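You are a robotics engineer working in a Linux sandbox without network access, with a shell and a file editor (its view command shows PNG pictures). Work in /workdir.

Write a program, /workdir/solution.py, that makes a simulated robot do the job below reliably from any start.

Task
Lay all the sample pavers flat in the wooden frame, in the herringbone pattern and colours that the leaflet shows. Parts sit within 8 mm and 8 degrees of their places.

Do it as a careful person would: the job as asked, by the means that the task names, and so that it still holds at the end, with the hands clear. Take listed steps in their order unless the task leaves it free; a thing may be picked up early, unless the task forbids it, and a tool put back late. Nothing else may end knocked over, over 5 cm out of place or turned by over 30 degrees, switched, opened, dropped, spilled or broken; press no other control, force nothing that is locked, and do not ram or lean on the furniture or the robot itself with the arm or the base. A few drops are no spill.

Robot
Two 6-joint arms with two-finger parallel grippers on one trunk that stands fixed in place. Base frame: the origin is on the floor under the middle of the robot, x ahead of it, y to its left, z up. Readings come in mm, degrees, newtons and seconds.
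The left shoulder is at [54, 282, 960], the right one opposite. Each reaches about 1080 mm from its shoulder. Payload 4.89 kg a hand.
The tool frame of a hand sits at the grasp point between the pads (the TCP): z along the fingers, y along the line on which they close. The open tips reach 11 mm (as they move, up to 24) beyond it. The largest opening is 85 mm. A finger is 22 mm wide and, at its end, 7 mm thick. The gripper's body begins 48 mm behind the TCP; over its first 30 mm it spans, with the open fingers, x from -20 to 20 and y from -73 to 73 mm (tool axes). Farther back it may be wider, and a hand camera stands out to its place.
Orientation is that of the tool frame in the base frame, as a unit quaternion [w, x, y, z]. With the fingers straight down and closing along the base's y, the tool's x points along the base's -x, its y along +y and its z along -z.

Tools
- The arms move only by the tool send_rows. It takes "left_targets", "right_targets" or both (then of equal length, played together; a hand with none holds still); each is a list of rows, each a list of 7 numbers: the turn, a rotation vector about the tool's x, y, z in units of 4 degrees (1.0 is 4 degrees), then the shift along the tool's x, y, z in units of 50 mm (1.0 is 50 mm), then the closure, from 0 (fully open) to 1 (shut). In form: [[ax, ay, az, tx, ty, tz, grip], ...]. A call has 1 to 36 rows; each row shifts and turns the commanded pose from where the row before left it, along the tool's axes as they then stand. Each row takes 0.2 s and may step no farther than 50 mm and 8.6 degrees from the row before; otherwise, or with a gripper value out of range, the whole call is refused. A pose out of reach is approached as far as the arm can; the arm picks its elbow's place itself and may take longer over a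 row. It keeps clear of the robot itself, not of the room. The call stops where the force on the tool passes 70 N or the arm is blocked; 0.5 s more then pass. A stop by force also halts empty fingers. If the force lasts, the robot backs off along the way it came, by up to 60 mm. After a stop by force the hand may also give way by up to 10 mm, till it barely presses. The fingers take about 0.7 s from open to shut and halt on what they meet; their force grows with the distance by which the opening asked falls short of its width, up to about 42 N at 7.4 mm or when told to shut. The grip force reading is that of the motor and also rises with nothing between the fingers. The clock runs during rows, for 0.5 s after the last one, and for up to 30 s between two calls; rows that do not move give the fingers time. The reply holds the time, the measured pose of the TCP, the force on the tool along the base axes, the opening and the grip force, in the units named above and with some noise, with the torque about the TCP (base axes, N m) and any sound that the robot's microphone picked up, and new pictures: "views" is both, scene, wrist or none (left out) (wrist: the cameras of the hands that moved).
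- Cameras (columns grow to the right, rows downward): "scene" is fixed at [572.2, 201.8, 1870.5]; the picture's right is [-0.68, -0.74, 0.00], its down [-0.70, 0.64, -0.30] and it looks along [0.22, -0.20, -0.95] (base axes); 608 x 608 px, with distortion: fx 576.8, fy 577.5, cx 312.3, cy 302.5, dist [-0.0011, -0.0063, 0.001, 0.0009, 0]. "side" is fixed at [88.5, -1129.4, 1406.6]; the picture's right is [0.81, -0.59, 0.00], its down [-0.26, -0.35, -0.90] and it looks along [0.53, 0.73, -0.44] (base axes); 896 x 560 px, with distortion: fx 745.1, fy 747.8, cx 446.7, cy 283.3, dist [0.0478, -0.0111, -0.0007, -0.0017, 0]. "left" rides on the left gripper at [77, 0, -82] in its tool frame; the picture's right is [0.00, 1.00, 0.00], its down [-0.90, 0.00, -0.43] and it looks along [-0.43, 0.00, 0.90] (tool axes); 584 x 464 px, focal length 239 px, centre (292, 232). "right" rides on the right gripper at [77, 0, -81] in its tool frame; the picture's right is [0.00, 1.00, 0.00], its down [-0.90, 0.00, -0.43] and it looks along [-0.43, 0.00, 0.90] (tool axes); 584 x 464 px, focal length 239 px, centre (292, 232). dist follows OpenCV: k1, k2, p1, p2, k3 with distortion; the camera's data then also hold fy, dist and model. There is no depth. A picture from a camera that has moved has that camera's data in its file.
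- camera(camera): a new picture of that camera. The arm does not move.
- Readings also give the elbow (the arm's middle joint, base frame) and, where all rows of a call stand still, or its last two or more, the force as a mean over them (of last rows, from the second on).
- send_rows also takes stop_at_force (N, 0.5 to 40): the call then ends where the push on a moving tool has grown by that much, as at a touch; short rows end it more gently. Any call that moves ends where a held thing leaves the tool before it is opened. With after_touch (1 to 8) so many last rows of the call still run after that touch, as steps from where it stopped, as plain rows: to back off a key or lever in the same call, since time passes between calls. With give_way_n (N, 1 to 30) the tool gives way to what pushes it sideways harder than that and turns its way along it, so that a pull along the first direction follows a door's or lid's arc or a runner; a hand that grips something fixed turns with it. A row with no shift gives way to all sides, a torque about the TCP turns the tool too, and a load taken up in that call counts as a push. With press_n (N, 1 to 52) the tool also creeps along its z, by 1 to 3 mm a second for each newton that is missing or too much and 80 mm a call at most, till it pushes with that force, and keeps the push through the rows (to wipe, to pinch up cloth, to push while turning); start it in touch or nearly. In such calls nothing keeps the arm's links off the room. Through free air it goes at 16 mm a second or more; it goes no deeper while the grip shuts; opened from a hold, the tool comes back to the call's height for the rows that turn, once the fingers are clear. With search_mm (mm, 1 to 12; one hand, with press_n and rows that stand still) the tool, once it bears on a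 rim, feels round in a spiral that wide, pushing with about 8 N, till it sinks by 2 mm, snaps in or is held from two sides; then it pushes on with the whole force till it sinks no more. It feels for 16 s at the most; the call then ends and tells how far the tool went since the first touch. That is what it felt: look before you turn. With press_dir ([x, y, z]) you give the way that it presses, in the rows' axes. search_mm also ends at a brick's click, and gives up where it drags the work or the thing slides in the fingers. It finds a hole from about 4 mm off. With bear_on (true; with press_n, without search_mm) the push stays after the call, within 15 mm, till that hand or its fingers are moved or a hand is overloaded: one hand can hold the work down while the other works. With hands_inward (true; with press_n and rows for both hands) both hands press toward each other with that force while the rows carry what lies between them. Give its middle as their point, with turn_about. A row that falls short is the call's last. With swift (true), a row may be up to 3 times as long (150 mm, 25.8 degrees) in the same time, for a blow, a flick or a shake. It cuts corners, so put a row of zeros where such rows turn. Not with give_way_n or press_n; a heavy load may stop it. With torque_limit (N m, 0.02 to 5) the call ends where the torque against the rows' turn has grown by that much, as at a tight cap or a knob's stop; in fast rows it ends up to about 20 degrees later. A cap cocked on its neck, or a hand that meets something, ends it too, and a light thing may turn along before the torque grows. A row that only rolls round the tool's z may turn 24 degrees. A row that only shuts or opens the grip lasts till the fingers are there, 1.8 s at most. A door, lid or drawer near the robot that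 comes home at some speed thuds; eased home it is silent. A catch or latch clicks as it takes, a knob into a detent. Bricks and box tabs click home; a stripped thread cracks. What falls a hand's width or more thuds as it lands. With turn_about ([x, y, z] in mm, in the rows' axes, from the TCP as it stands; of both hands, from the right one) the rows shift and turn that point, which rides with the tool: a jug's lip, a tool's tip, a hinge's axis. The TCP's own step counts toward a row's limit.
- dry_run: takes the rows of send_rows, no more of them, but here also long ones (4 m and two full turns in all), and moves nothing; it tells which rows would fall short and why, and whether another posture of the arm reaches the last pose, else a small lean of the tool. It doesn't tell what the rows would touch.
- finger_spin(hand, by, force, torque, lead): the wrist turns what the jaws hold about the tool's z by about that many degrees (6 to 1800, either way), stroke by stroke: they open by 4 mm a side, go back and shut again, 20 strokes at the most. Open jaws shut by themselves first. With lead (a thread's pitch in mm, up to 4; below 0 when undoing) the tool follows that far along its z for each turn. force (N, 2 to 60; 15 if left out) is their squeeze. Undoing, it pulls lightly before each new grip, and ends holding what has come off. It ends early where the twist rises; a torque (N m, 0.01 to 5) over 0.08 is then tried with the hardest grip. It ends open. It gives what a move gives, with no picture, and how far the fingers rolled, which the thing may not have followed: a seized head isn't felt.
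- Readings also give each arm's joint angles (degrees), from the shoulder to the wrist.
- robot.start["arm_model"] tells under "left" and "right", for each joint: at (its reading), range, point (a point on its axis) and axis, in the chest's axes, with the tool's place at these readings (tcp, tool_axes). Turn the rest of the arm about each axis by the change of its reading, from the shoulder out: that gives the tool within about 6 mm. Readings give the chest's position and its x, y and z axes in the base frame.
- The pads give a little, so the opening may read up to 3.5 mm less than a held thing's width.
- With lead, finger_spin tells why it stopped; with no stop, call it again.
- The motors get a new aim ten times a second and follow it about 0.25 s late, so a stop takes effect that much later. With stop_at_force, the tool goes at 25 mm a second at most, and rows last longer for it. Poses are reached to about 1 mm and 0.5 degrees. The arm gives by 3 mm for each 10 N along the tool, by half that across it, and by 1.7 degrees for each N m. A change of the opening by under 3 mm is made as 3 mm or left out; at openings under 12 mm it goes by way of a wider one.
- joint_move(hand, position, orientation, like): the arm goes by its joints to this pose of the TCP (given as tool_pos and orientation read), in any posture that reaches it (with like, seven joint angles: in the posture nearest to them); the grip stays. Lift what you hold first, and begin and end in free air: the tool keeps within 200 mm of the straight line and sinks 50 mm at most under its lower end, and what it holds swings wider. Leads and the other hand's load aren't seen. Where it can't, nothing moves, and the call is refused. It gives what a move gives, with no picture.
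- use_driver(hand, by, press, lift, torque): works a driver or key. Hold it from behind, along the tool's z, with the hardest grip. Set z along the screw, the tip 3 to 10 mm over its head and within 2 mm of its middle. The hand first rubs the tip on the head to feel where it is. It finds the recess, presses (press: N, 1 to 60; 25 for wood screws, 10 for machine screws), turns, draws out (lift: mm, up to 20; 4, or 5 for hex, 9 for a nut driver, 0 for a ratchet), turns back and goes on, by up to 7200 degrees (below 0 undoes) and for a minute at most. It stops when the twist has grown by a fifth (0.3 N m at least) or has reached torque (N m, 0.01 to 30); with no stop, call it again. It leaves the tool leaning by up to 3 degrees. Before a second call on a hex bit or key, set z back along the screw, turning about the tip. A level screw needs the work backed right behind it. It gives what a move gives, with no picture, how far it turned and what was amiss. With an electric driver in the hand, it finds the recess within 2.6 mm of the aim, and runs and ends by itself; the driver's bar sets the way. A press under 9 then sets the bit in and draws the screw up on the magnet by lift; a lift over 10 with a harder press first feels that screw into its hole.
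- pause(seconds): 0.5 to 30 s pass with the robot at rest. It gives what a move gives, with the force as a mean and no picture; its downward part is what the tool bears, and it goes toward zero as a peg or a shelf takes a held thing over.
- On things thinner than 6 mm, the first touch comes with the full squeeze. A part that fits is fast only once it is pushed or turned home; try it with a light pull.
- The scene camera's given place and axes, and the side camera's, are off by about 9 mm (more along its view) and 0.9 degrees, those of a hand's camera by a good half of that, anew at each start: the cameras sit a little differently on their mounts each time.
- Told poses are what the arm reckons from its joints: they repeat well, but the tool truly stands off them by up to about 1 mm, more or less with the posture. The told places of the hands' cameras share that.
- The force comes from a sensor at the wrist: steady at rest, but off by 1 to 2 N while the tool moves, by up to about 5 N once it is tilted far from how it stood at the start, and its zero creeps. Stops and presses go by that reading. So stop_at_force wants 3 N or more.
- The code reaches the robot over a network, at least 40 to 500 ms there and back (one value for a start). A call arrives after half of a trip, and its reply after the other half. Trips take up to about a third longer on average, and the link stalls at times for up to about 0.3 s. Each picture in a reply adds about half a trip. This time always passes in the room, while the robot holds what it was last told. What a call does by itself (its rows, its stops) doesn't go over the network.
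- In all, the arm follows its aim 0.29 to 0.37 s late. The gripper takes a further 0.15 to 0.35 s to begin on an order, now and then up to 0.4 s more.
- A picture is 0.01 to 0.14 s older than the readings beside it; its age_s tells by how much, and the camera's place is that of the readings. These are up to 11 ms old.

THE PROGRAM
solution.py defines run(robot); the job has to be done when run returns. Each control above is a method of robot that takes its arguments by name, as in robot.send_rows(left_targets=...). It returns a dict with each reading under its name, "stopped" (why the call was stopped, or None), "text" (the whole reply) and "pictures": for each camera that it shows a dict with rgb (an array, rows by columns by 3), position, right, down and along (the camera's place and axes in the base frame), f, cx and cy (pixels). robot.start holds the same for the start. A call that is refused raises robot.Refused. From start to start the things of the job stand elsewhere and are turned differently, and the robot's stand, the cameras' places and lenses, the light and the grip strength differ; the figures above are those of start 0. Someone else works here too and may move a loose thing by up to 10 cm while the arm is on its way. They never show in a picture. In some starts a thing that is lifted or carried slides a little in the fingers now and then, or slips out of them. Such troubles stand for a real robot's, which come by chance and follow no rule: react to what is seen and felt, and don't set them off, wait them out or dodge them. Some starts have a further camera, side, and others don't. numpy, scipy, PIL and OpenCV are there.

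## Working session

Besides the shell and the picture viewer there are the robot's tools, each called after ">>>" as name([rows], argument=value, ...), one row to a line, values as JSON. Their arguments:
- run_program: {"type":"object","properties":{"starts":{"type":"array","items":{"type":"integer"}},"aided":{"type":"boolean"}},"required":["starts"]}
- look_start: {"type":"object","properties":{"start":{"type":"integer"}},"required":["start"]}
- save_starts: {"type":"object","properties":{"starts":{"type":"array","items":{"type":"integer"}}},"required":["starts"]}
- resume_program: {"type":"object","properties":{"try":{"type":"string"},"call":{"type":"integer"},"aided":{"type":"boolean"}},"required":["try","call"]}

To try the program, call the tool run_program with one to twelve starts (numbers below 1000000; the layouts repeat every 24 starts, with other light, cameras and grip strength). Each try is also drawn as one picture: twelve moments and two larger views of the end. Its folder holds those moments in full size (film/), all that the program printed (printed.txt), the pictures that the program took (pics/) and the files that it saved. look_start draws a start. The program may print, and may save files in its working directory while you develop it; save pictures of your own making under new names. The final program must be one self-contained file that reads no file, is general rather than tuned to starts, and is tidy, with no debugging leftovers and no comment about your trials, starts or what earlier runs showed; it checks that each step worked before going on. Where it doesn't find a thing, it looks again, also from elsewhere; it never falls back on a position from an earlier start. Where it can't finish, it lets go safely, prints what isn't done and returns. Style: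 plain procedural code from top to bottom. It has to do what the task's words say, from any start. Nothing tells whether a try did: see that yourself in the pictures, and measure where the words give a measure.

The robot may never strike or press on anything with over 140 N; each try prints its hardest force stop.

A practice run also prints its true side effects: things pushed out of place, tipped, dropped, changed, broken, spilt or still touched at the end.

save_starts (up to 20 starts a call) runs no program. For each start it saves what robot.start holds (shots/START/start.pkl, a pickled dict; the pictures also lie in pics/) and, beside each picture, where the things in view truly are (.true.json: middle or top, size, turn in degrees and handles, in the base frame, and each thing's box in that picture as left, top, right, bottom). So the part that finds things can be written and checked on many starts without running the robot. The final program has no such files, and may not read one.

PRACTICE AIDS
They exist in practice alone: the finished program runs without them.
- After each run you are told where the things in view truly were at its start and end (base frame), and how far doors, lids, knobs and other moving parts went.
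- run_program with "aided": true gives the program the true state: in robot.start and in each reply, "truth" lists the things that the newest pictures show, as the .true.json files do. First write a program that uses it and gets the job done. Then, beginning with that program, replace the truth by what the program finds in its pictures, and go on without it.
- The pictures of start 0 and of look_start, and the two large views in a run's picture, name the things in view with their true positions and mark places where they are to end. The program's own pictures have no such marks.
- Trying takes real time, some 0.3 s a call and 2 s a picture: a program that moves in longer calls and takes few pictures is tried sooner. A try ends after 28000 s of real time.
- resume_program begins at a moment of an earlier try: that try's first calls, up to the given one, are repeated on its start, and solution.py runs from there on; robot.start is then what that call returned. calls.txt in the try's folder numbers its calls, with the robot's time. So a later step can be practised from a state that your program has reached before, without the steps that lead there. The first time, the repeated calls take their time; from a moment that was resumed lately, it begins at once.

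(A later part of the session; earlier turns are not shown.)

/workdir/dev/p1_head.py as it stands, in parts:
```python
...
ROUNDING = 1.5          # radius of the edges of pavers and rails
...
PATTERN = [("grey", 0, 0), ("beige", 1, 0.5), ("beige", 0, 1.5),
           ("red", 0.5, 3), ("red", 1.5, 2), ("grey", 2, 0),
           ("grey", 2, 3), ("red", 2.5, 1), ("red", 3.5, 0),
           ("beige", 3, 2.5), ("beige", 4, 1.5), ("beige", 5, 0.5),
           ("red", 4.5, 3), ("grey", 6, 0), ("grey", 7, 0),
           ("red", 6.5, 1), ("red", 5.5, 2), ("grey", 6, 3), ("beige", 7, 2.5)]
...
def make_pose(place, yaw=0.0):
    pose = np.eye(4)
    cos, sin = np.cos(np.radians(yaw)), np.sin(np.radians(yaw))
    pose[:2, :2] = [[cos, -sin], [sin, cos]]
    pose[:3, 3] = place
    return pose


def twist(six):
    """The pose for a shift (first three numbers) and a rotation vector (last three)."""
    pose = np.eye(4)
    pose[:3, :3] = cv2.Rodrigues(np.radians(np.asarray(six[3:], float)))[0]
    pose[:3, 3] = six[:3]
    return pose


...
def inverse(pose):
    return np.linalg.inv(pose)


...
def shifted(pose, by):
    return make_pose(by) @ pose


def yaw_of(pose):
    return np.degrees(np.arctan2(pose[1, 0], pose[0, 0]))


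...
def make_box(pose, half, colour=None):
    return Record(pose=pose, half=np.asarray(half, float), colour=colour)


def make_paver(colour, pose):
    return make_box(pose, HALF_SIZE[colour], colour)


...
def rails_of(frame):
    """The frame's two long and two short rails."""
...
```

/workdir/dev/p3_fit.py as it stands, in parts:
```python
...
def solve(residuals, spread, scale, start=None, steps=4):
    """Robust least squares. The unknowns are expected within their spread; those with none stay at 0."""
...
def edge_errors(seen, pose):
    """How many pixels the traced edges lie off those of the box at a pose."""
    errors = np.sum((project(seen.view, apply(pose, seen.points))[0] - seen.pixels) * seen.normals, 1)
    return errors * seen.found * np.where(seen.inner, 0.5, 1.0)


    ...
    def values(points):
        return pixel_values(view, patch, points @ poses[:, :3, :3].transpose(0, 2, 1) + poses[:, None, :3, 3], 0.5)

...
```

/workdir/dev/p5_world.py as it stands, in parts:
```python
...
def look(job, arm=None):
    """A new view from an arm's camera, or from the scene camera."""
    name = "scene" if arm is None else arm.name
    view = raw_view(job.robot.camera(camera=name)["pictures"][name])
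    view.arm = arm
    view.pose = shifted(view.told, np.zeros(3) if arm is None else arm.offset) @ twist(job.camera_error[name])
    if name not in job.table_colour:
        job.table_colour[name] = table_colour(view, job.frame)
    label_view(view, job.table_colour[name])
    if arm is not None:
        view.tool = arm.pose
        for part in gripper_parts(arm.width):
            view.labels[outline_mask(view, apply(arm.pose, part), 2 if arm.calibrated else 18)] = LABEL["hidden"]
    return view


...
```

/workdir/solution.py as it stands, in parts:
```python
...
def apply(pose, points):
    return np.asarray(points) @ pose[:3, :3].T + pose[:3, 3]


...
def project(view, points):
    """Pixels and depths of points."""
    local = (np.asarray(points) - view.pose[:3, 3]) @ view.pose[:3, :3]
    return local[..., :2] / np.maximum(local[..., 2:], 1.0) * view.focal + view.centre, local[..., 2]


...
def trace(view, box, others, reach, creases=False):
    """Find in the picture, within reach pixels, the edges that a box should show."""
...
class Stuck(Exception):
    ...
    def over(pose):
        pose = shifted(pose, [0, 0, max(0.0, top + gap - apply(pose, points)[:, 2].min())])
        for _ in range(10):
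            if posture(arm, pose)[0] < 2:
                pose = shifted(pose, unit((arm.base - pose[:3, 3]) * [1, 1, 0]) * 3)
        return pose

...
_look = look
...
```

View /workdir/runs/006_start0/film.png

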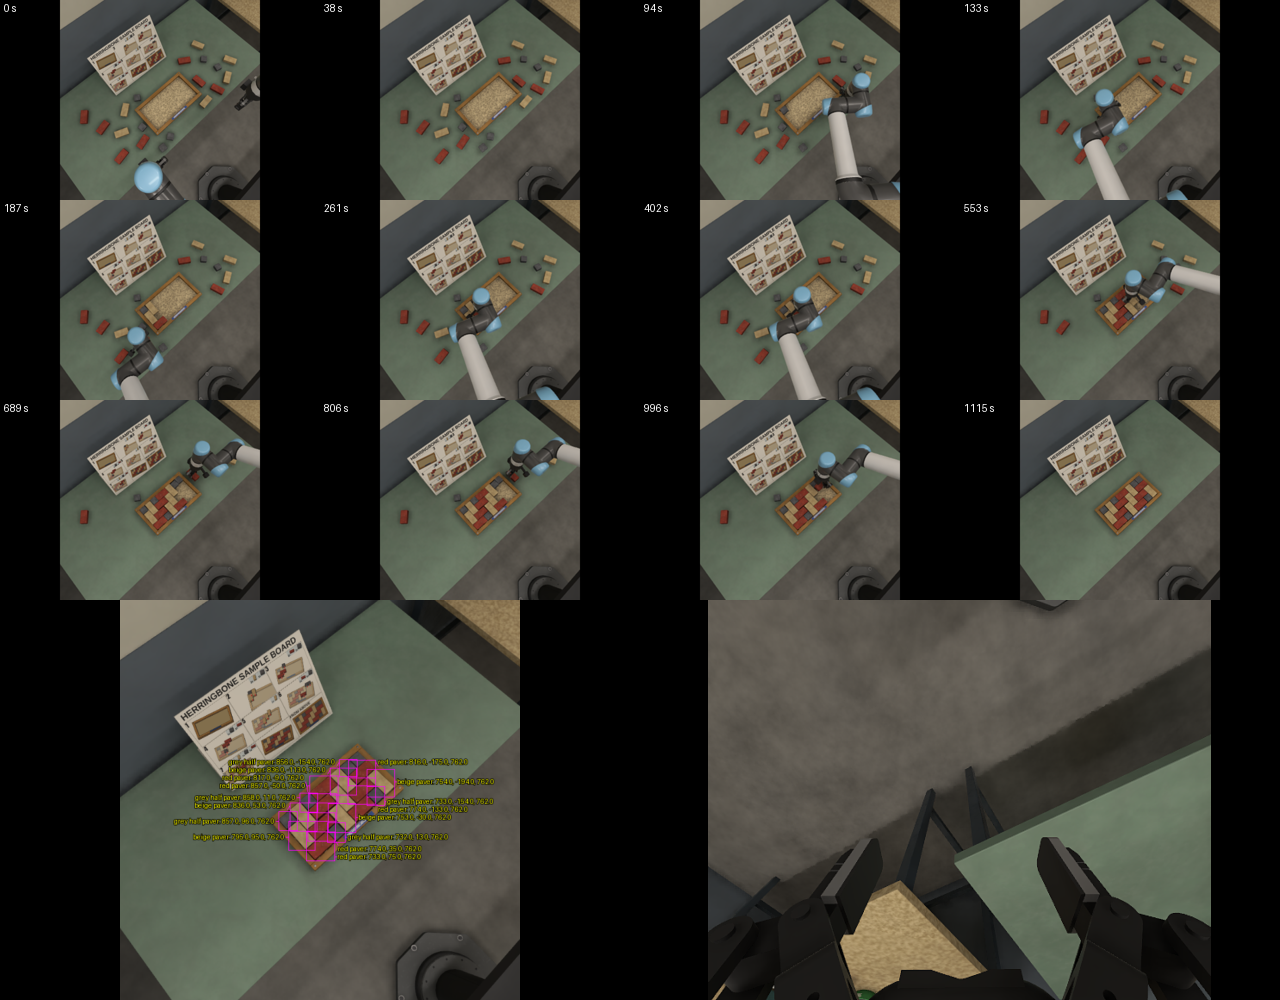

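```bash
cd /workdir; tail -c +9000 runs/006_start0/printed.txt | grep -E "release|laid|TOUCH|real|plan"; python3 - <<'E'
import pickle,sys
sys.path.insert(0,'.')
import solution
from solution import *
L=pickle.load(open('runs/006_start0/log.pkl','rb'))
print(len(L)); print([(i,e['n'],e['who'][:4],e['arm']) for i,e in enumerate(L)][:60])
print(L[-1]['truth'])
E
```

```text
[392] plan 12 left red [946.74 341.32 750.57] 104.28 1.0 0.83 None
[401] release 12 9.5 [ 0.   -0.57  9.21  0.    0.18  0.13]
[405] laid 12 0.71 87 [-0.47  0.7   0.    0.    0.    0.23]
[410] plan 13 right grey [ 753.71 -449.69  750.57] 76.68 1.0 0.54 None
[419] release 13 9.0 [-0.18  0.32  9.18  0.09 -0.23  0.19]
[423] laid 13 0.47 81 [-0.18  2.12  0.    0.    0.    4.4 ]
[425] plan 14 right grey [ 813.89 -514.28  750.57] 39.1 1.0 0.5 None
[434] release 14 9.5 [ 0.04  0.08  9.74 -0.2   0.08 -0.08]
[438] laid 14 0.64 81 [ 0.05 -1.14  0.    0.    0.    1.14]
[440] plan 15 right red [ 650.31 -334.51  750.57] 16.28 1.0 0.84 None
[449] TOUCH 15 23.77 11.0
[454] TOUCH 15 23.52 10.5
[459] TOUCH 15 23.52 10.5
[466] plan 15 right red [ 822.92 -285.92  750.57] -0.21 1.0 0.85 None
[475] TOUCH 15 23.38 11.0
[480] TOUCH 15 23.28 11.0
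[485] TOUCH 15 23.57 10.5
[492] plan 15 right red [ 810.66 -285.08  750.57] -0.24 1.0 0.82 None
[501] TOUCH 15 23.09 9.5
[506] TOUCH 15 23.02 10.0
[511] TOUCH 15 23.42 9.5
[518] plan 15 right red [ 810.61 -285.65  750.57] -0.08 1.0 0.79 None
[527] TOUCH 15 23.62 10.5
[532] TOUCH 15 24.5 11.0
[537] TOUCH 15 23.33 10.5
[544] plan 15 right red [ 822.72 -285.13  750.57] -0.19 1.0 0.8 None
[553] TOUCH 15 23.49 10.5
[558] TOUCH 15 23.8 10.5
[563] TOUCH 15 23.29 10.5
[570] plan 15 right red [ 810.46 -285.29  750.57] 0.03 1.0 0.83 None
[579] TOUCH 15 23.38 9.5
[584] TOUCH 15 22.7 9.5
[589] TOUCH 15 23.33 9.5
[596] plan 15 right red [ 822.79 -285.74  750.57] 0.62 1.0 0.84 None
[605] TOUCH 15 22.99 10.5
[610] TOUCH 15 23.27 10.5
[615] TOUCH 15 22.19 10.5
[622] plan 15 right red [ 811.13 -285.08  750.57] -0.2 1.0 0.78 None
[631] TOUCH 15 21.27 9.5
[636] TOUCH 15 22.3 9.5
[641] TOUCH 15 22.12 10.0
[648] plan 15 right red [ 811.   -284.84  750.57] 0.03 1.0 0.85 None
[657] TOUCH 15 21.6 10.0
[662] TOUCH 15 20.71 9.5
[667] TOUCH 15 19.93 9.5
[674] plan 15 right red [ 810.66 -285.76  750.57] 0.1 1.0 0.81 None
[683] TOUCH 15 20.94 10.0
[688] release 15 10.0 [ 0.26  0.24 10.54 -0.05  0.12 -0.01]
[692] laid 15 0.59 94 [ 0.99  0.36  0.    0.    0.   -0.03]
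[695] plan 16 left red [1073.4   386.56  750.57] 140.09 1.0 0.57 [-108.33   19.1     0.  ]
[701] plan 16 left red [969.51 403.81 750.57] 140.09 1.0 0.78 None
[710] release 16 12.0 [-0.23  0.14 11.54 -0.02 -0.25  0.35]
[714] laid 16 0.64 86 [-0.55 -0.2   0.    0.    0.    0.25]
[716] plan 17 left grey [949.19  73.3  750.57] 57.69 1.0 0.68 [-17.36  98.48   0.  ]
[722] plan 17 left grey [933.34 169.83 750.57] 56.4 1.0 0.69 None
[731] release 17 11.5 [ 0.6   0.34  9.61  0.04  0.32 -0.1 ]
[735] laid 17 0.74 65 [ 0.18  0.97  0.    0.    0.   -0.85]
[738] plan 18 right beige [ 734.14 -548.25  750.57] 24.01 1.0 0.9 None
[747] release 18 10.0 [ 0.42 -0.36 10.21 -0.11 -0.36 -0.03]
[751] laid 18 0.51 109 [ 0.22 -0.68  0.    0.    0.   -1.13]
real 896 cpu 28 robot 1115
172
[(0, 3, 'surv', None), (1, 5, 'cali', 'right'), (2, 7, 'cali', 'right'), (3, 9, 'cali', 'right'), (4, 11, 'cali', 'right'), (5, 13, 'cali', 'right'), (6, 15, 'cali', 'right'), (7, 18, 'cali', 'left'), (8, 20, 'cali', 'left'), (9, 22, 'cali', 'left'), (10, 24, 'cali', 'left'), (11, 26, 'cali', 'left'), (12, 28, 'cali', 'left'), (13, 30, 'look', 'left'), (14, 35, 'pick', 'left'), (15, 37, 'lay', 'left'), (16, 43, 'lay', 'left'), (17, 45, 'look', 'left'), (18, 50, 'pick', 'left'), (19, 52, 'lay', 'left'), (20, 58, 'lay', 'left'), (21, 60, 'look', 'left'), (22, 65, 'pick', 'left'), (23, 67, 'lay', 'left'), (24, 73, 'lay', 'left'), (25, 76, 'look', 'right'), (26, 81, 'pick', 'right'), (27, 83, 'lay', 'right'), (28, 88, 'lay', 'right'), (29, 93, 'lay', 'right'), (30, 99, 'lay', 'right'), (31, 102, 'look', 'left'), (32, 107, 'pick', 'left'), (33, 109, 'lay', 'left'), (34, 114, 'lay', 'left'), (35, 119, 'lay', 'left'), (36, 128, 'look', 'left'), (37, 133, 'pick', 'left'), (38, 135, 'lay', 'left'), (39, 140, 'lay', 'left'),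 (40, 145, 'lay', 'left'), (41, 154, 'look', 'left'), (42, 159, 'pick', 'left'), (43, 161, 'lay', 'left'), (44, 166, 'lay', 'left'), (45, 171, 'lay', 'left'), (46, 180, 'look', 'left'), (47, 185, 'pick', 'left'), (48, 187, 'lay', 'left'), (49, 192, 'lay', 'left'), (50, 197, 'lay', 'left'), (51, 206, 'look', 'left'), (52, 211, 'pick', 'left'), (53, 213, 'lay', 'left'), (54, 218, 'lay', 'left'), (55, 223, 'lay', 'left'), (56, 232, 'look', 'left'), (57, 237, 'pick', 'left'), (58, 239, 'lay', 'left'), (59, 244, 'lay', 'left')]
[{'name': 'grey half paver', 'centre': [733.0, -154.0, 762.0], 'size': [40.0, 40.0, 24.0], 'yaw': 90.0, 'tilt': 0, 'foot_top_z': [750.0, 774.0]}, {'name': 'beige paver', 'centre': [836.0, 53.0, 762.0], 'size': [82.0, 40.0, 24.0], 'yaw': 178.0, 'tilt': 0, 'foot_top_z': [750.0, 774.0]}, {'name': 'beige paver', 'centre': [795.0, 95.0, 762.0], 'size': [82.0, 40.0, 24.0], 'yaw': -1.0, 'tilt': 0, 'foot_top_z': [750.0, 774.0]}, {'name': 'grey half paver', 'centre': [732.0, 13.0, 762.0], 'size': [40.0, 40.0, 24.0], 'yaw': 1.0, 'tilt': 0, 'foot_top_z': [750.0, 774.0]}, {'name': 'red paver', 'centre': [857.0, -50.0, 762.0], 'size': [82.0, 40.0, 24.0], 'yaw': 89.0, 'tilt': 0, 'foot_top_z': [750.0, 774.0]}, {'name': 'red paver', 'centre': [774.0, 35.0, 762.0], 'size': [82.0, 40.0, 24.0], 'yaw': 89.0, 'tilt': 0, 'foot_top_z': [750.0, 774.0]}, {'name': 'red paver', 'centre': [817.0, -9.0, 762.0], 'size': [82.0, 40.0, 24.0], 'yaw': 88.0, 'tilt': 0, 'foot_top_z': [750.0, 774.0]}, {'name': 'red paver', 'centre': [733.0, 75.0, 762.0], 'size': [82.0, 40.0, 24.0], 'yaw': -90.0, 'tilt': 0, 'foot_top_z': [750.0, 774.0]}, {'name': 'grey half paver', 'centre': [856.0, -154.0, 762.0], 'size': [40.0, 40.0, 24.0], 'yaw': 90.0, 'tilt': 0, 'foot_top_z': [750.0, 774.0]}, {'name': 'beige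 paver', 'centre': [836.0, -113.0, 762.0], 'size': [82.0, 40.0, 24.0], 'yaw': 0.0, 'tilt': 0, 'foot_top_z': [750.0, 774.0]}, {'name': 'beige paver', 'centre': [753.0, -30.0, 762.0], 'size': [82.0, 40.0, 24.0], 'yaw': 179.0, 'tilt': 0, 'foot_top_z': [750.0, 774.0]}, {'name': 'beige paver', 'centre': [754.0, -194.0, 762.0], 'size': [82.0, 40.0, 24.0], 'yaw': 1.0, 'tilt': 0, 'foot_top_z': [750.0, 774.0]}, {'name': 'grey half paver', 'centre': [858.0, 11.0, 762.0], 'size': [40.0, 40.0, 24.0], 'yaw': -1.0, 'tilt': 0, 'foot_top_z': [750.0, 774.0]}, {'name': 'grey half paver', 'centre': [857.0, 96.0, 762.0], 'size': [40.0, 40.0, 24.0], 'yaw': -1.0, 'tilt': 0, 'foot_top_z': [750.0, 774.0]}, {'name': 'red paver', 'centre': [774.0, -133.0, 762.0], 'size': [82.0, 40.0, 24.0], 'yaw': -90.0, 'tilt': 0, 'foot_top_z': [750.0, 774.0]}, {'name': 'red paver', 'centre': [816.0, -175.0, 762.0], 'size': [82.0, 40.0, 24.0], 'yaw': 90.0, 'tilt': 0, 'foot_top_z': [750.0, 774.0]}]
```

```bash
cd /workdir; cat > dev/lg.py <<'E'
import pickle,sys,copy
sys.path.insert(0,'/workdir')
import solution as S
from solution import *
def load(run): return pickle.load(open(f'/workdir/runs/{run}/log.pkl','rb'))
class R:
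    def __init__(s,e): s.e=e
    def camera(s,camera):
        p=dict(s.e['pic']); p['rgb']=cv2.imdecode(p['rgb'],1); return {'pictures':{camera:p}}
def restore(e, **over):
    job=Record(**copy.deepcopy(e['job'])); job.robot=R(e); job.view=None
    for k,v in over.items(): setattr(job,k,v)
    arm=next((a for a in job.arms if a.name==e['arm']),None)
    return job,arm
def view_of(job,arm): return S._look(job,arm)
def draw(view,boxes,others=(),scale=3,creases=True,reach=2,crop=None):
    im=cv2.resize(np.uint8(np.clip(view.rgb*1.4,0,255))[...,::-1],None,fx=scale,fy=scale,interpolation=cv2.INTER_CUBIC).copy()
    allp=[]
    for b in boxes:
        t=trace(view,b,[o for o in list(others)+list(boxes) if o is not b],reach,creases)
        if not len(t.points): continue
        px=project(view,apply(b.pose,t.points))[0]; allp.append(px)
        for p,q,f in zip(px,t.pixels,t.found):
            cv2.circle(im,tuple(np.int32(((p+.5)*scale-.5)*16)),12,(0,255,0),-1,cv2.LINE_AA,4)
            if f: cv2.circle(im,tuple(np.int32(((q+.5)*scale-.5)*16)),12,(255,0,255),-1,cv2.LINE_AA,4)
    if crop is not None and allp:
        p=np.vstack(allp)*scale; lo=np.maximum(p.min(0)-crop,0).astype(int); hi=(p.max(0)+crop).astype(int); im=im[lo[1]:hi[1],lo[0]:hi[0]]
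    return im
E
python3 - <<'E'
import sys; sys.path.insert(0,'dev')
from lg import *
L=load('006_start0')
ims=[]
for i in (33,20):
    job,arm=restore(L[i]); v=view_of(job,arm)
    ims.append(cv2.resize(np.uint8(np.clip(v.rgb*1.3,0,255))[...,::-1],None,fx=1.5,fy=1.5,interpolation=cv2.INTER_CUBIC))
cv2.imwrite('v/a.png',np.hstack(ims))
E
```

```text
(no output)
```

View /workdir/v/a.png

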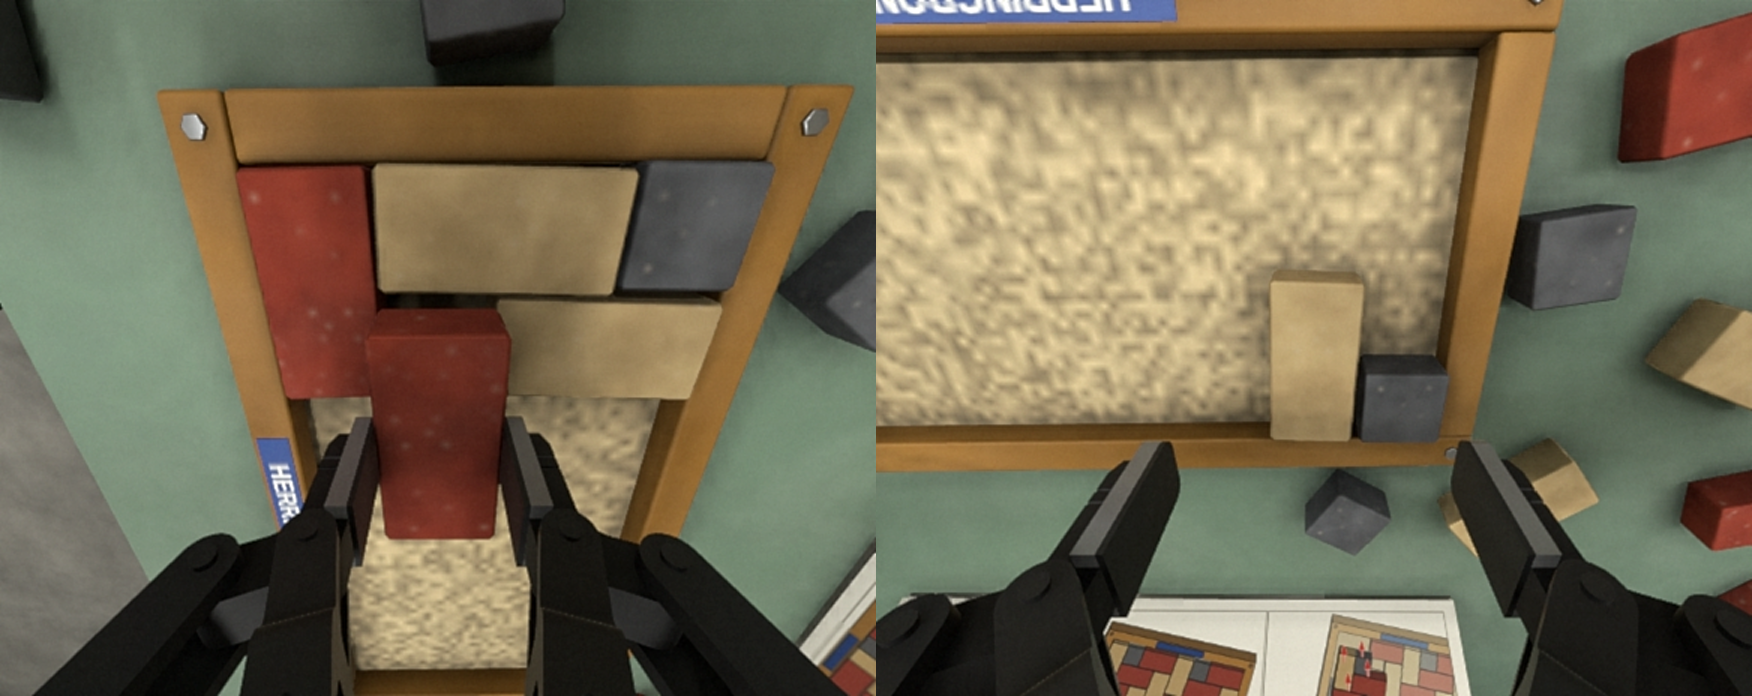

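```bash
cd /workdir; cat > dev/t_ba.py <<'E'
import sys; sys.path.insert(0,'dev')
from lg import *
L=load('006_start0')
last=L[13]['job']
def ba(idx,name,free_dims,fixz=True,use_bed=False):
    views=[]
    for i in idx:
        job,arm=restore(L[i]); arm.calibrated=True; job.camera_error=last['camera_error']; views.append(view_of(job,arm))
    base=make_pose([795.5,-50,750],-90)
    def settle(v):
        for w in views: w.pose=w.told@twist(v[:6])
        S.FRAME_OUTER=np.array([187.,104])+v[10:12]; S.FRAME_INNER=np.array([167.,84])+v[12:14]; S.RAIL_TOP=16+v[14]
        return shifted(base,v[6:9])@make_pose([0,0,0],v[9])
    v=np.zeros(15); v[:6]=last['camera_error'][name]
    for reach in (5,3,2,1.5,1.5):
        f=settle(v); rails=rails_of(f); bed=make_box(f@make_pose([0,0,-10]),[*(S.FRAME_INNER+1),10])
        tr=[]
        for w in views:
            for k,r in enumerate(rails):
                t=trace(w,r,[bed]+[o for o in rails if o is not r],reach)
                if len(t.points): tr.append((t,k,r.half.copy()))
        def res(x):
            f=settle(x); rails=rails_of(f); out=[]
            for t,k,h in tr:
                t2=Record(**vars(t)); t2.points=t.points+(rails[k].half-h)*np.where(np.abs(t.points)>h-ROUNDING-.01,np.sign(t.points),0)
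                out.append(edge_errors(t2,rails[k].pose))
            return np.concatenate(out)
        v=solve(res,[5,5,5,.6,.6,.6,10,10,0 if fixz else 10,2]+[1.*free_dims]*5,0.2*reach,v,3)
    r=res(v); found=np.concatenate([t.found for t,_,_ in tr])
    print(name,'fixz',fixz,'cam',v[:6],'frame',base[:3,3]+v[6:9],round(v[9],2),'dims',v[10:],'med',np.median(np.abs(r[found])).round(3),'share',np.mean(found&(np.abs(r)<.8)).round(2))
    if free_dims and fixz:
        for w in views:
            s=''
            for t,k,h in tr:
                if t.view is w:
                    f=settle(v); rails=rails_of(f); t2=Record(**vars(t)); t2.points=t.points+(rails[k].half-h)*np.where(np.abs(t.points)>h-ROUNDING-.01,np.sign(t.points),0)
                    e=edge_errors(t2,rails[k].pose)
                    top=t.points[:,2]>0
                    s+=' r%d top %d %.2f low %d %.2f |'%(k,top.sum(),np.median(np.abs(e[top])) if top.any() else 0,(~top).sum(),np.median(np.abs(e[~top])) if (~top).any() else 0)
            print('   ',s)
    S.FRAME_OUTER=np.array([187.,104]); S.FRAME_INNER=np.array([167.,84]); S.RAIL_TOP=16
    return v,views
for name,idx in (('right',range(1,7)),('left',range(7,13))):
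    for fd,fz in ((0,False),(0,True),(1,False),(1,True)):
        v,views=ba(idx,name,fd,fz)
f=shifted(make_pose([795.5,-50,750],-90),v[6:9])@make_pose([0,0,0],v[9])
bed=make_box(f@make_pose([0,0,-10]),[*(S.FRAME_INNER+1),10])
cv2.imwrite('v/a.png',np.vstack([np.hstack([draw(w,rails_of(f),[bed],scale=1,creases=False) for w in views[k:k+3]]) for k in (0,3)]))
E
python3 dev/t_ba.py
```

```text
right fixz False cam [0.05 2.04 5.18 0.1  0.03 0.31] frame [795.85 -49.96 748.69] -0.05 dims [0. 0. 0. 0. 0.] med 0.194 share 0.88
right fixz True cam [0.04 2.55 3.95 0.1  0.08 0.19] frame [795.67 -50.01 750.  ] 0.09 dims [0. 0. 0. 0. 0.] med 0.227 share 0.87
right fixz False cam [-0.09  2.14  5.74  0.13  0.1   0.2 ] frame [795.52 -50.15 752.03] 0.07 dims [-0.8  -0.7   0.33  0.04 -2.78] med 0.121 share 0.91
right fixz True cam [-0.11  2.11  5.82  0.13  0.11  0.19] frame [795.49 -50.18 750.  ] 0.08 dims [-0.88 -0.77  0.29  0.04 -0.74] med 0.129 share 0.91
     r0 top 100 0.20 low 92 0.27 | r1 top 62 0.20 low 0 0.00 | r2 top 39 0.12 low 2 0.15 | r3 top 42 0.10 low 2 1.03 |
     r0 top 52 0.12 low 0 0.00 | r1 top 56 0.03 low 0 0.00 | r3 top 47 0.33 low 1 0.00 |
     r0 top 104 0.11 low 0 0.00 | r2 top 12 0.19 low 1 0.00 | r3 top 44 0.13 low 2 0.67 |
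     r0 top 82 0.11 low 0 0.00 | r1 top 62 0.07 low 0 0.00 | r2 top 4 0.84 low 2 0.21 | r3 top 75 0.06 low 2 0.75 |
     r1 top 108 0.04 low 0 0.00 | r2 top 6 0.81 low 1 0.00 | r3 top 48 0.06 low 1 0.01 |
     r0 top 113 0.33 low 103 0.15 | r1 top 62 0.16 low 0 0.00 | r2 top 33 0.31 low 1 2.02 | r3 top 37 0.09 low 2 0.10 |
left fixz False cam [ 0.91 -5.6   6.   -0.08 -0.45  0.15] frame [794.6  -49.87 748.63] 0.08 dims [0. 0. 0. 0. 0.] med 0.16 share 0.83
left fixz True cam [ 0.91 -5.    4.74 -0.07 -0.48  0.26] frame [794.43 -49.83 750.  ] -0.04 dims [0. 0. 0. 0. 0.] med 0.239 share 0.83
left fixz False cam [ 1.   -5.57  6.46 -0.08 -0.5   0.25] frame [794.29 -49.76 754.09] -0.03 dims [-0.67 -0.66  0.16 -0.16 -4.92] med 0.152 share 0.88
left fixz True cam [ 1.01 -5.69  6.63 -0.09 -0.5   0.26] frame [794.27 -49.72 750.  ] -0.04 dims [-0.78 -0.77  0.06 -0.15 -0.87] med 0.174 share 0.87
     r0 top 180 0.24 low 0 0.00 | r1 top 78 0.09 low 0 0.00 | r2 top 41 0.07 low 7 0.75 | r3 top 36 0.12 low 5 0.75 |
     r0 top 56 0.12 low 0 0.00 | r1 top 60 0.07 low 0 0.00 | r2 top 45 0.29 low 1 0.00 |
     r0 top 105 0.12 low 0 0.00 | r2 top 45 0.18 low 1 0.06 | r3 top 15 0.31 low 1 0.00 |
     r0 top 90 0.11 low 0 0.00 | r1 top 68 0.12 low 0 0.00 | r2 top 75 0.18 low 2 0.57 | r3 top 38 0.32 low 2 0.95 |
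     r1 top 107 0.08 low 0 0.00 | r2 top 48 0.08 low 1 0.00 | r3 top 8 0.57 low 1 0.00 |
     r0 top 114 0.30 low 104 0.69 | r1 top 63 0.13 low 0 0.00 | r2 top 35 0.14 low 2 0.52 | r3 top 33 0.21 low 1 2.25 |
```

View /workdir/v/a.png

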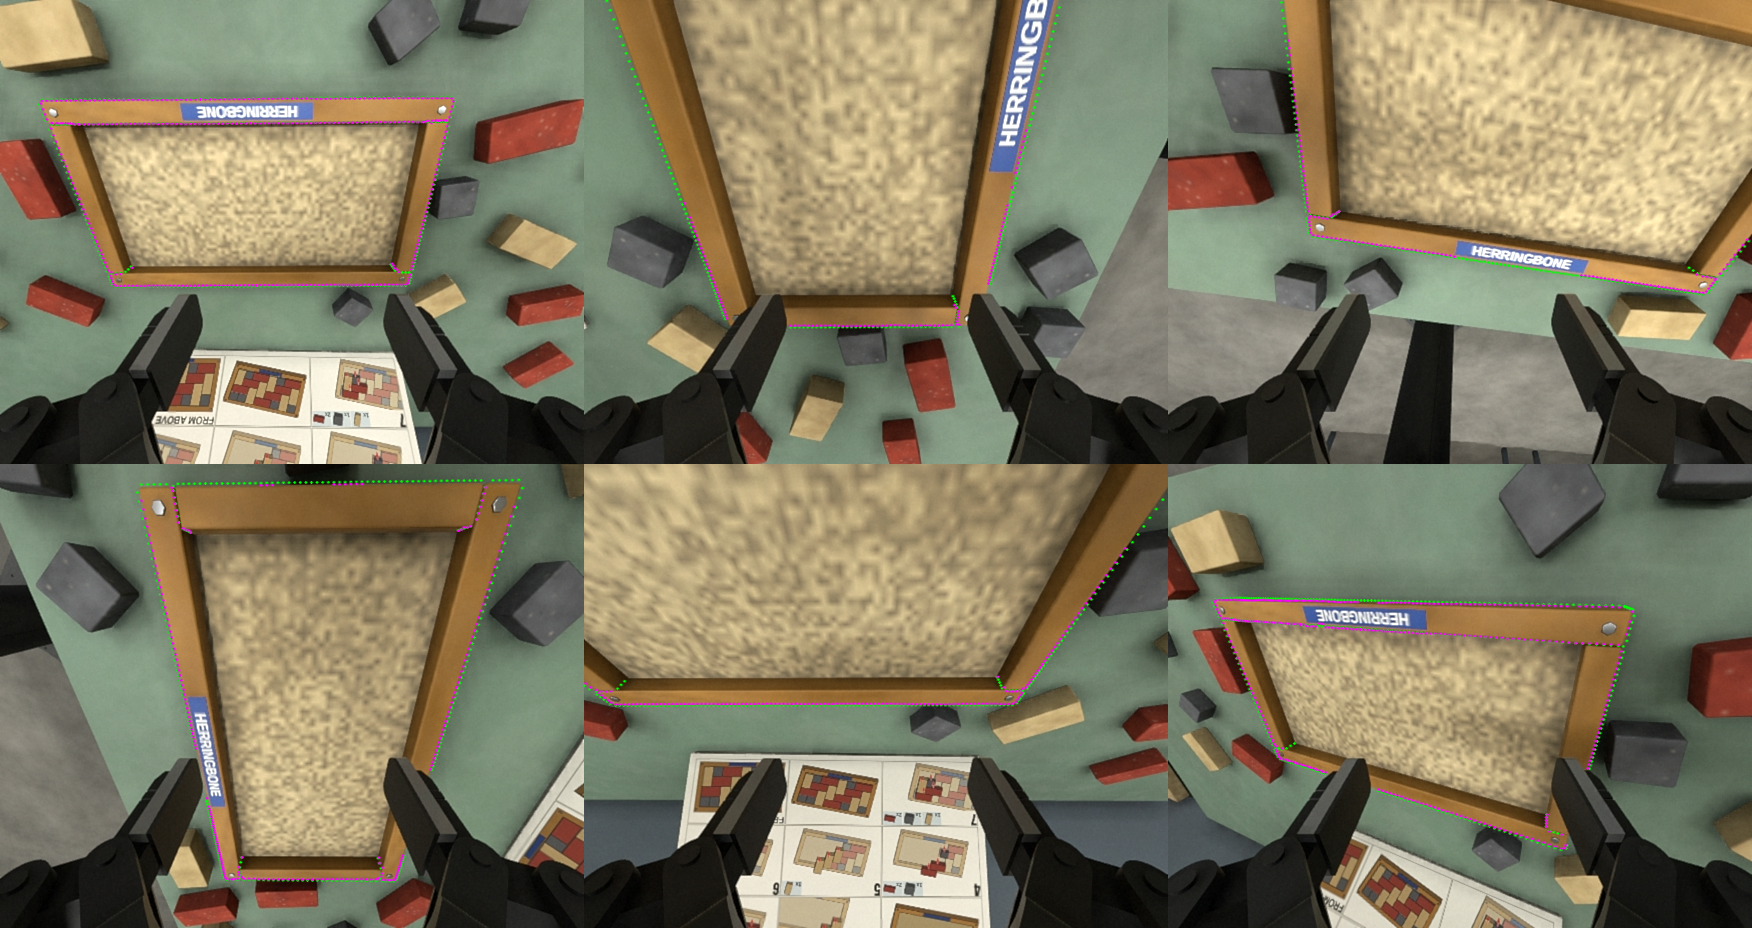

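```bash
cd /workdir; cat > dev/t_ba2.py <<'E'
import sys; sys.path.insert(0,'dev')
from lg import *
from scipy.sparse import lil_matrix
L=load('006_start0')
last=L[13]['job']
cam0={'right':np.array([0,2.1,5.3,.12,.1,.2]),'left':np.array([1,-5.6,6,-.09,-.5,.26])}
# unknown blocks
P={}; SP={}
def add(k,v,s): P[k]=np.array(v,float); SP[k]=(np.array(v,float),np.array(s,float))
for a in cam0: add(('cam',a),cam0[a],[5,5,5,1,1,1])
add('off',[1.2,-.3,0],[2,2,.3])
add('pav',[40.75,20,12,1.5],[float(x) for x in sys.argv[1].split(',')])   # L W H r
add('frm',[187,104,167,84,16,1.5],[float(x) for x in sys.argv[2].split(',')])
add('bias',[0,0],[float(sys.argv[3]),float(sys.argv[4])])  # outward px, focal %
add('F',[795.5,-50,-90],[5,5,2])
def vpose(i,v,P):
    off=P['off'] if v.arm.name=='left' else np.zeros(3)
    n=P[('v',i)]
    T=shifted(v.tool_told,off)
    T2=shifted(T,n[:3]); T2[:3,:3]=twist([0,0,0,*n[3:]])[:3,:3]@T2[:3,:3]
    return T2@inverse(v.tool_told)@v.told@twist(P[('cam',v.arm.name)]),T2
def box_of(k,P,T=None):
    if k[0]=='rail':
        ox,oy,ix,iy,top,r=P['frm']; f=make_pose([*P['F'][:2],750],P['F'][2])
        S.FRAME_OUTER=np.array([ox,oy]); S.FRAME_INNER=np.array([ix,iy]); S.RAIL_TOP=top
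        b=rails_of(f)[k[1]]; b.r=r; return b
    Lh,W,H,r=P['pav']; half=np.array([W if k[2]=='grey' else Lh,W,H])
    if k[0]=='p': b=make_box(make_pose([*P[k][:2],740+H],P[k][2]),half,k[2])
    else: b=make_box(T@HM[k]@twist(P[k]),half,k[2])
    b.r=r; return b
views={}; HM={}; objs={}
pv=[]
for i,e in enumerate(L):
    if e['arm'] is None: continue
    if e['who']=='calibrate' or e['who']=='look_closely' and (i<34 or 60<i<110) or e['who']=='pick' and (i<34 or 60<i<110):
        job,arm=restore(e); arm.calibrated=True; job.camera_error=cam0; v=view_of(job,arm); v.tool_told=shifted(arm.pose,-arm.offset); v.job=job
        views[i]=v; add(('v',i),np.zeros(6),[.25,.25,.25,.05,.05,.05])
        objs[i]=[]
        if e['who']=='pick':
            k=('h',i,arm.held.colour); HM[k]=arm.held.pose@make_pose([0,0,1.43+arm.offset[2]]); add(k,np.zeros(6),[2,.3,.3,.2,.3,.2]); objs[i].append(k); continue
        objs[i]+= [('rail',k) for k in range(4)]
        loose=job.loose if e['who']!='calibrate' else L[13]['job']['loose']
        for p in loose:
            c=p.pose[:3,3]
            if np.linalg.norm(c-v.pose[:3,3])>300: continue
            m=[k for k in pv if k[2]==p.colour and np.linalg.norm(P[k][:2]-c[:2])<12]
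            if not m:
                t=[t for t in L[0]['truth'] if np.linalg.norm(np.array(t['centre'][:2])-c[:2])<15]
                k=('p',len(pv),p.colour); pv.append(k)
                add(k,[*t[0]['centre'][:2],t[0]['yaw']] if t else [*c[:2],yaw_of(p.pose)],[5,5,5]); m=[k]
            objs[i].append(m[0])
print(len(views),'views',len(pv),'pavers')
def tr(v,b,others,reach,creases):
    S.ROUNDING=b.r
    t=trace(v,b,others,reach,creases)
    core=b.half-b.r
    t.u=np.clip(t.points,-core,core)/core; t.out=(t.points-t.u*core)/b.r
    if len(t.points):
        p0=project(v,apply(b.pose,t.points))[0]; p1=project(v,apply(b.pose,t.points+t.out))[0]
        t.sgn=np.sign(np.sum((p1-p0)*t.normals,1))
    return t
for it,reach in enumerate((6,4,3,2,1.5,1.5)):
    T={}
    for i,v in views.items():
        v.pose,tool=vpose(i,v,P)
        bs={k:box_of(k,P,tool) for k in objs[i]}
        extra=[make_box(make_pose([*P['F'][:2],740],P['F'][2]),[168,85,10])]+[make_paver(PATTERN[s][0],make_pose([*P['F'][:2],750],P['F'][2])@p) for s,p in v.job.laid.items()]
        for k,b in bs.items():
            t=tr(v,b,[o for o in bs.values() if o is not b]+extra,reach,k[0]=='h')
            if len(t.points)>5: T[i,k]=t
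    def res(P,key):
        i,k=key; v=views[i]; t=T[key]
        pose,tool=vpose(i,v,P); b=box_of(k,P,tool)
        w=Record(pose=pose,focal=v.focal*(1+P['bias'][1]/100),centre=v.centre)
        px=project(w,apply(b.pose,t.u*(b.half-b.r)+t.out*b.r))[0]
        return (np.sum((px-t.pixels)*t.normals,1)+P['bias'][0]*t.sgn*~t.inner)*t.found*np.where(t.inner,.3,1)
    keys=list(P); idx={}; n=0
    for k in keys: idx[k]=n; n+=len(P[k])
    for _ in range(2):
        H=np.zeros((n,n)); g=np.zeros(n); allr=[]
        for key in T:
            i,k=key; e=res(P,key); allr.append(e[T[key].found])
            dep=[('cam',views[i].arm.name),'off',('v',i),'bias']+(['frm','F'] if k[0]=='rail' else ['pav',k])
            J=[];cols=[]
            for d in dep:
                for j in range(len(P[d])):
                    P[d][j]+=.01; J.append((res(P,key)-e)/.01); P[d][j]-=.01; cols.append(idx[d]+j)
            J=np.array(J); w=1/((.2*reach)**2+e**2)*.3
            H[np.ix_(cols,cols)]+=(J*w)@J.T; g[cols]+=(J*w)@e
        for k in keys:
            m,s=SP[k]; sl=slice(idx[k],idx[k]+len(m)); H[sl,sl]+=np.diag(1/s**2); g[sl]+=(P[k]-m)/s**2
        d=-np.linalg.solve(H,g)
        for k in keys: P[k]+=d[idx[k]:idx[k]+len(P[k])]
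sd=np.sqrt(np.diag(np.linalg.inv(H)))
print('median',np.median(np.abs(np.concatenate(allr))).round(3))
for k in keys[:7]: print(k,P[k],'+-',sd[idx[k]:idx[k]+len(P[k])])
print('paver minus truth'); D=np.array([P[k]-SP[k][0] for k in pv]); print(np.median(D,0),D.std(0))
H_=np.array([P[k] for k in P if k[0]=='h']); print('held mean',H_.mean(0),'sd',H_.std(0))
V=np.array([P[k] for k in P if k[0]=='v']); print('view sd',V.std(0),np.abs(V).max(0))
for kind in ('rail','p','h'):
  for col in ((None,) if kind=='rail' else ('red','beige','grey')):
    s=[]
    for key,t in T.items():
        if key[1][0]==kind and (col is None or key[1][2]==col):
            e=res(P,key)*t.sgn; low=(t.u[:,2]<-.99); top=t.u[:,2]>.99
            s.append(np.c_[e,t.found&top&~t.inner,t.found&low,t.found&~top&~low&~t.inner,t.found&t.inner])
    s=np.vstack(s); print(kind,col,*['%s n%d %.2f/%.2f'%(nm,(s[:,j]>0).sum(),np.median(s[s[:,j]>0,0]),np.median(np.abs(s[s[:,j]>0,0]))) for j,nm in ((1,'top'),(2,'low'),(3,'vert'),(4,'crease')) if (s[:,j]>0).any()])
E
time python3 dev/t_ba2.py 1,1,0.01,1 2,2,2,2,2,1 0.001 0.001; python3 dev/t_ba2.py 1,0.01,0.01,1 2,2,2,2,2,1 0.5 1
```

```text
47 views 21 pavers
median 0.135
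('cam', 'right') [-0.3   2.75  4.86  0.19  0.16  0.27] +- [0.09 0.11 0.08 0.02 0.02 0.02]
('cam', 'left') [ 0.88 -5.44  5.79 -0.07 -0.45  0.24] +- [0.08 0.1  0.11 0.02 0.02 0.02]
off [ 0.99 -0.5   0.35] +- [0.16 0.19 0.12]
pav [40.63 19.88 12.    2.83] +- [0.02 0.02 0.01 0.05]
frm [186.58 103.53 166.92  83.95  16.52   2.57] +- [0.08 0.04 0.08 0.04 0.07 0.1 ]
bias [-0. -0.] +- [0. 0.]
F [795.54 -50.09 -89.98] +- [0.11 0.12 0.02]
paver minus truth
[0.8  0.04 0.04] [0.86 0.87 0.32]
held mean [-0.55 -0.14 -0.   -0.01 -0.08  0.01] sd [0.3  0.26 0.26 0.04 0.12 0.07]
view sd [0.12 0.11 0.13 0.02 0.02 0.02] [0.32 0.3  0.36 0.04 0.06 0.06]
rail None top n3134 0.00/0.10 low n980 0.05/0.10 vert n250 0.04/0.34
p red top n861 0.07/0.11 low n516 0.03/0.18 vert n253 0.17/0.20
p beige top n657 -0.03/0.11 low n444 -0.15/0.17 vert n197 0.06/0.16
p grey top n645 0.08/0.26 low n468 -0.04/0.14 vert n339 -0.07/0.18
h red top n326 0.03/0.12 low n98 0.03/0.07 vert n112 0.04/0.10 crease n87 -0.45/0.45
h beige top n230 -0.05/0.14 low n70 0.03/0.15 vert n80 0.01/0.10 crease n68 -0.29/0.29
h grey top n72 0.07/0.11 low n70 0.15/0.20 vert n80 -0.14/0.14 crease n24 -0.31/0.31
47 views 21 pavers
median 0.134
('cam', 'right') [-0.3   2.94  5.04  0.25  0.16  0.27] +- [0.09 0.12 0.15 0.03 0.02 0.02]
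('cam', 'left') [ 0.82 -5.18  5.87 -0.03 -0.43  0.23] +- [0.08 0.11 0.15 0.02 0.02 0.02]
off [ 0.98 -0.45  0.14] +- [0.16 0.19 0.12]
pav [40.76 20.   12.01  2.69] +- [0.02 0.01 0.01 0.05]
frm [186.78 103.72 166.71  83.75  16.55   2.51] +- [0.08 0.05 0.09 0.04 0.07 0.1 ]
bias [-0.27 -0.14] +- [0.02 0.08]
F [795.54 -50.09 -89.98] +- [0.11 0.12 0.02]
paver minus truth
[ 0.71 -0.04  0.03] [0.86 0.87 0.3 ]
held mean [-0.34 -0.16 -0.06 -0.   -0.11  0.02] sd [0.29 0.26 0.27 0.04 0.13 0.07]
view sd [0.13 0.11 0.13 0.02 0.02 0.02] [0.42 0.32 0.3  0.06 0.05 0.05]
rail None top n3115 0.00/0.11 low n945 0.02/0.10 vert n246 -0.01/0.37
p red top n879 0.04/0.11 low n512 0.04/0.14 vert n254 0.24/0.25
p beige top n664 -0.06/0.11 low n453 -0.15/0.17 vert n196 0.12/0.19
p grey top n662 0.04/0.26 low n481 -0.07/0.12 vert n345 -0.04/0.18
h red top n325 0.02/0.13 low n98 -0.00/0.09 vert n112 0.19/0.19 crease n98 -0.36/0.36
h beige top n225 -0.06/0.16 low n70 -0.04/0.14 vert n80 0.14/0.16 crease n69 -0.18/0.18
h grey top n72 0.09/0.16 low n70 0.16/0.16 vert n80 -0.08/0.10 crease n25 -0.27/0.27
real	0m16.118s
user	0m15.567s
sys	0m0.665s
```

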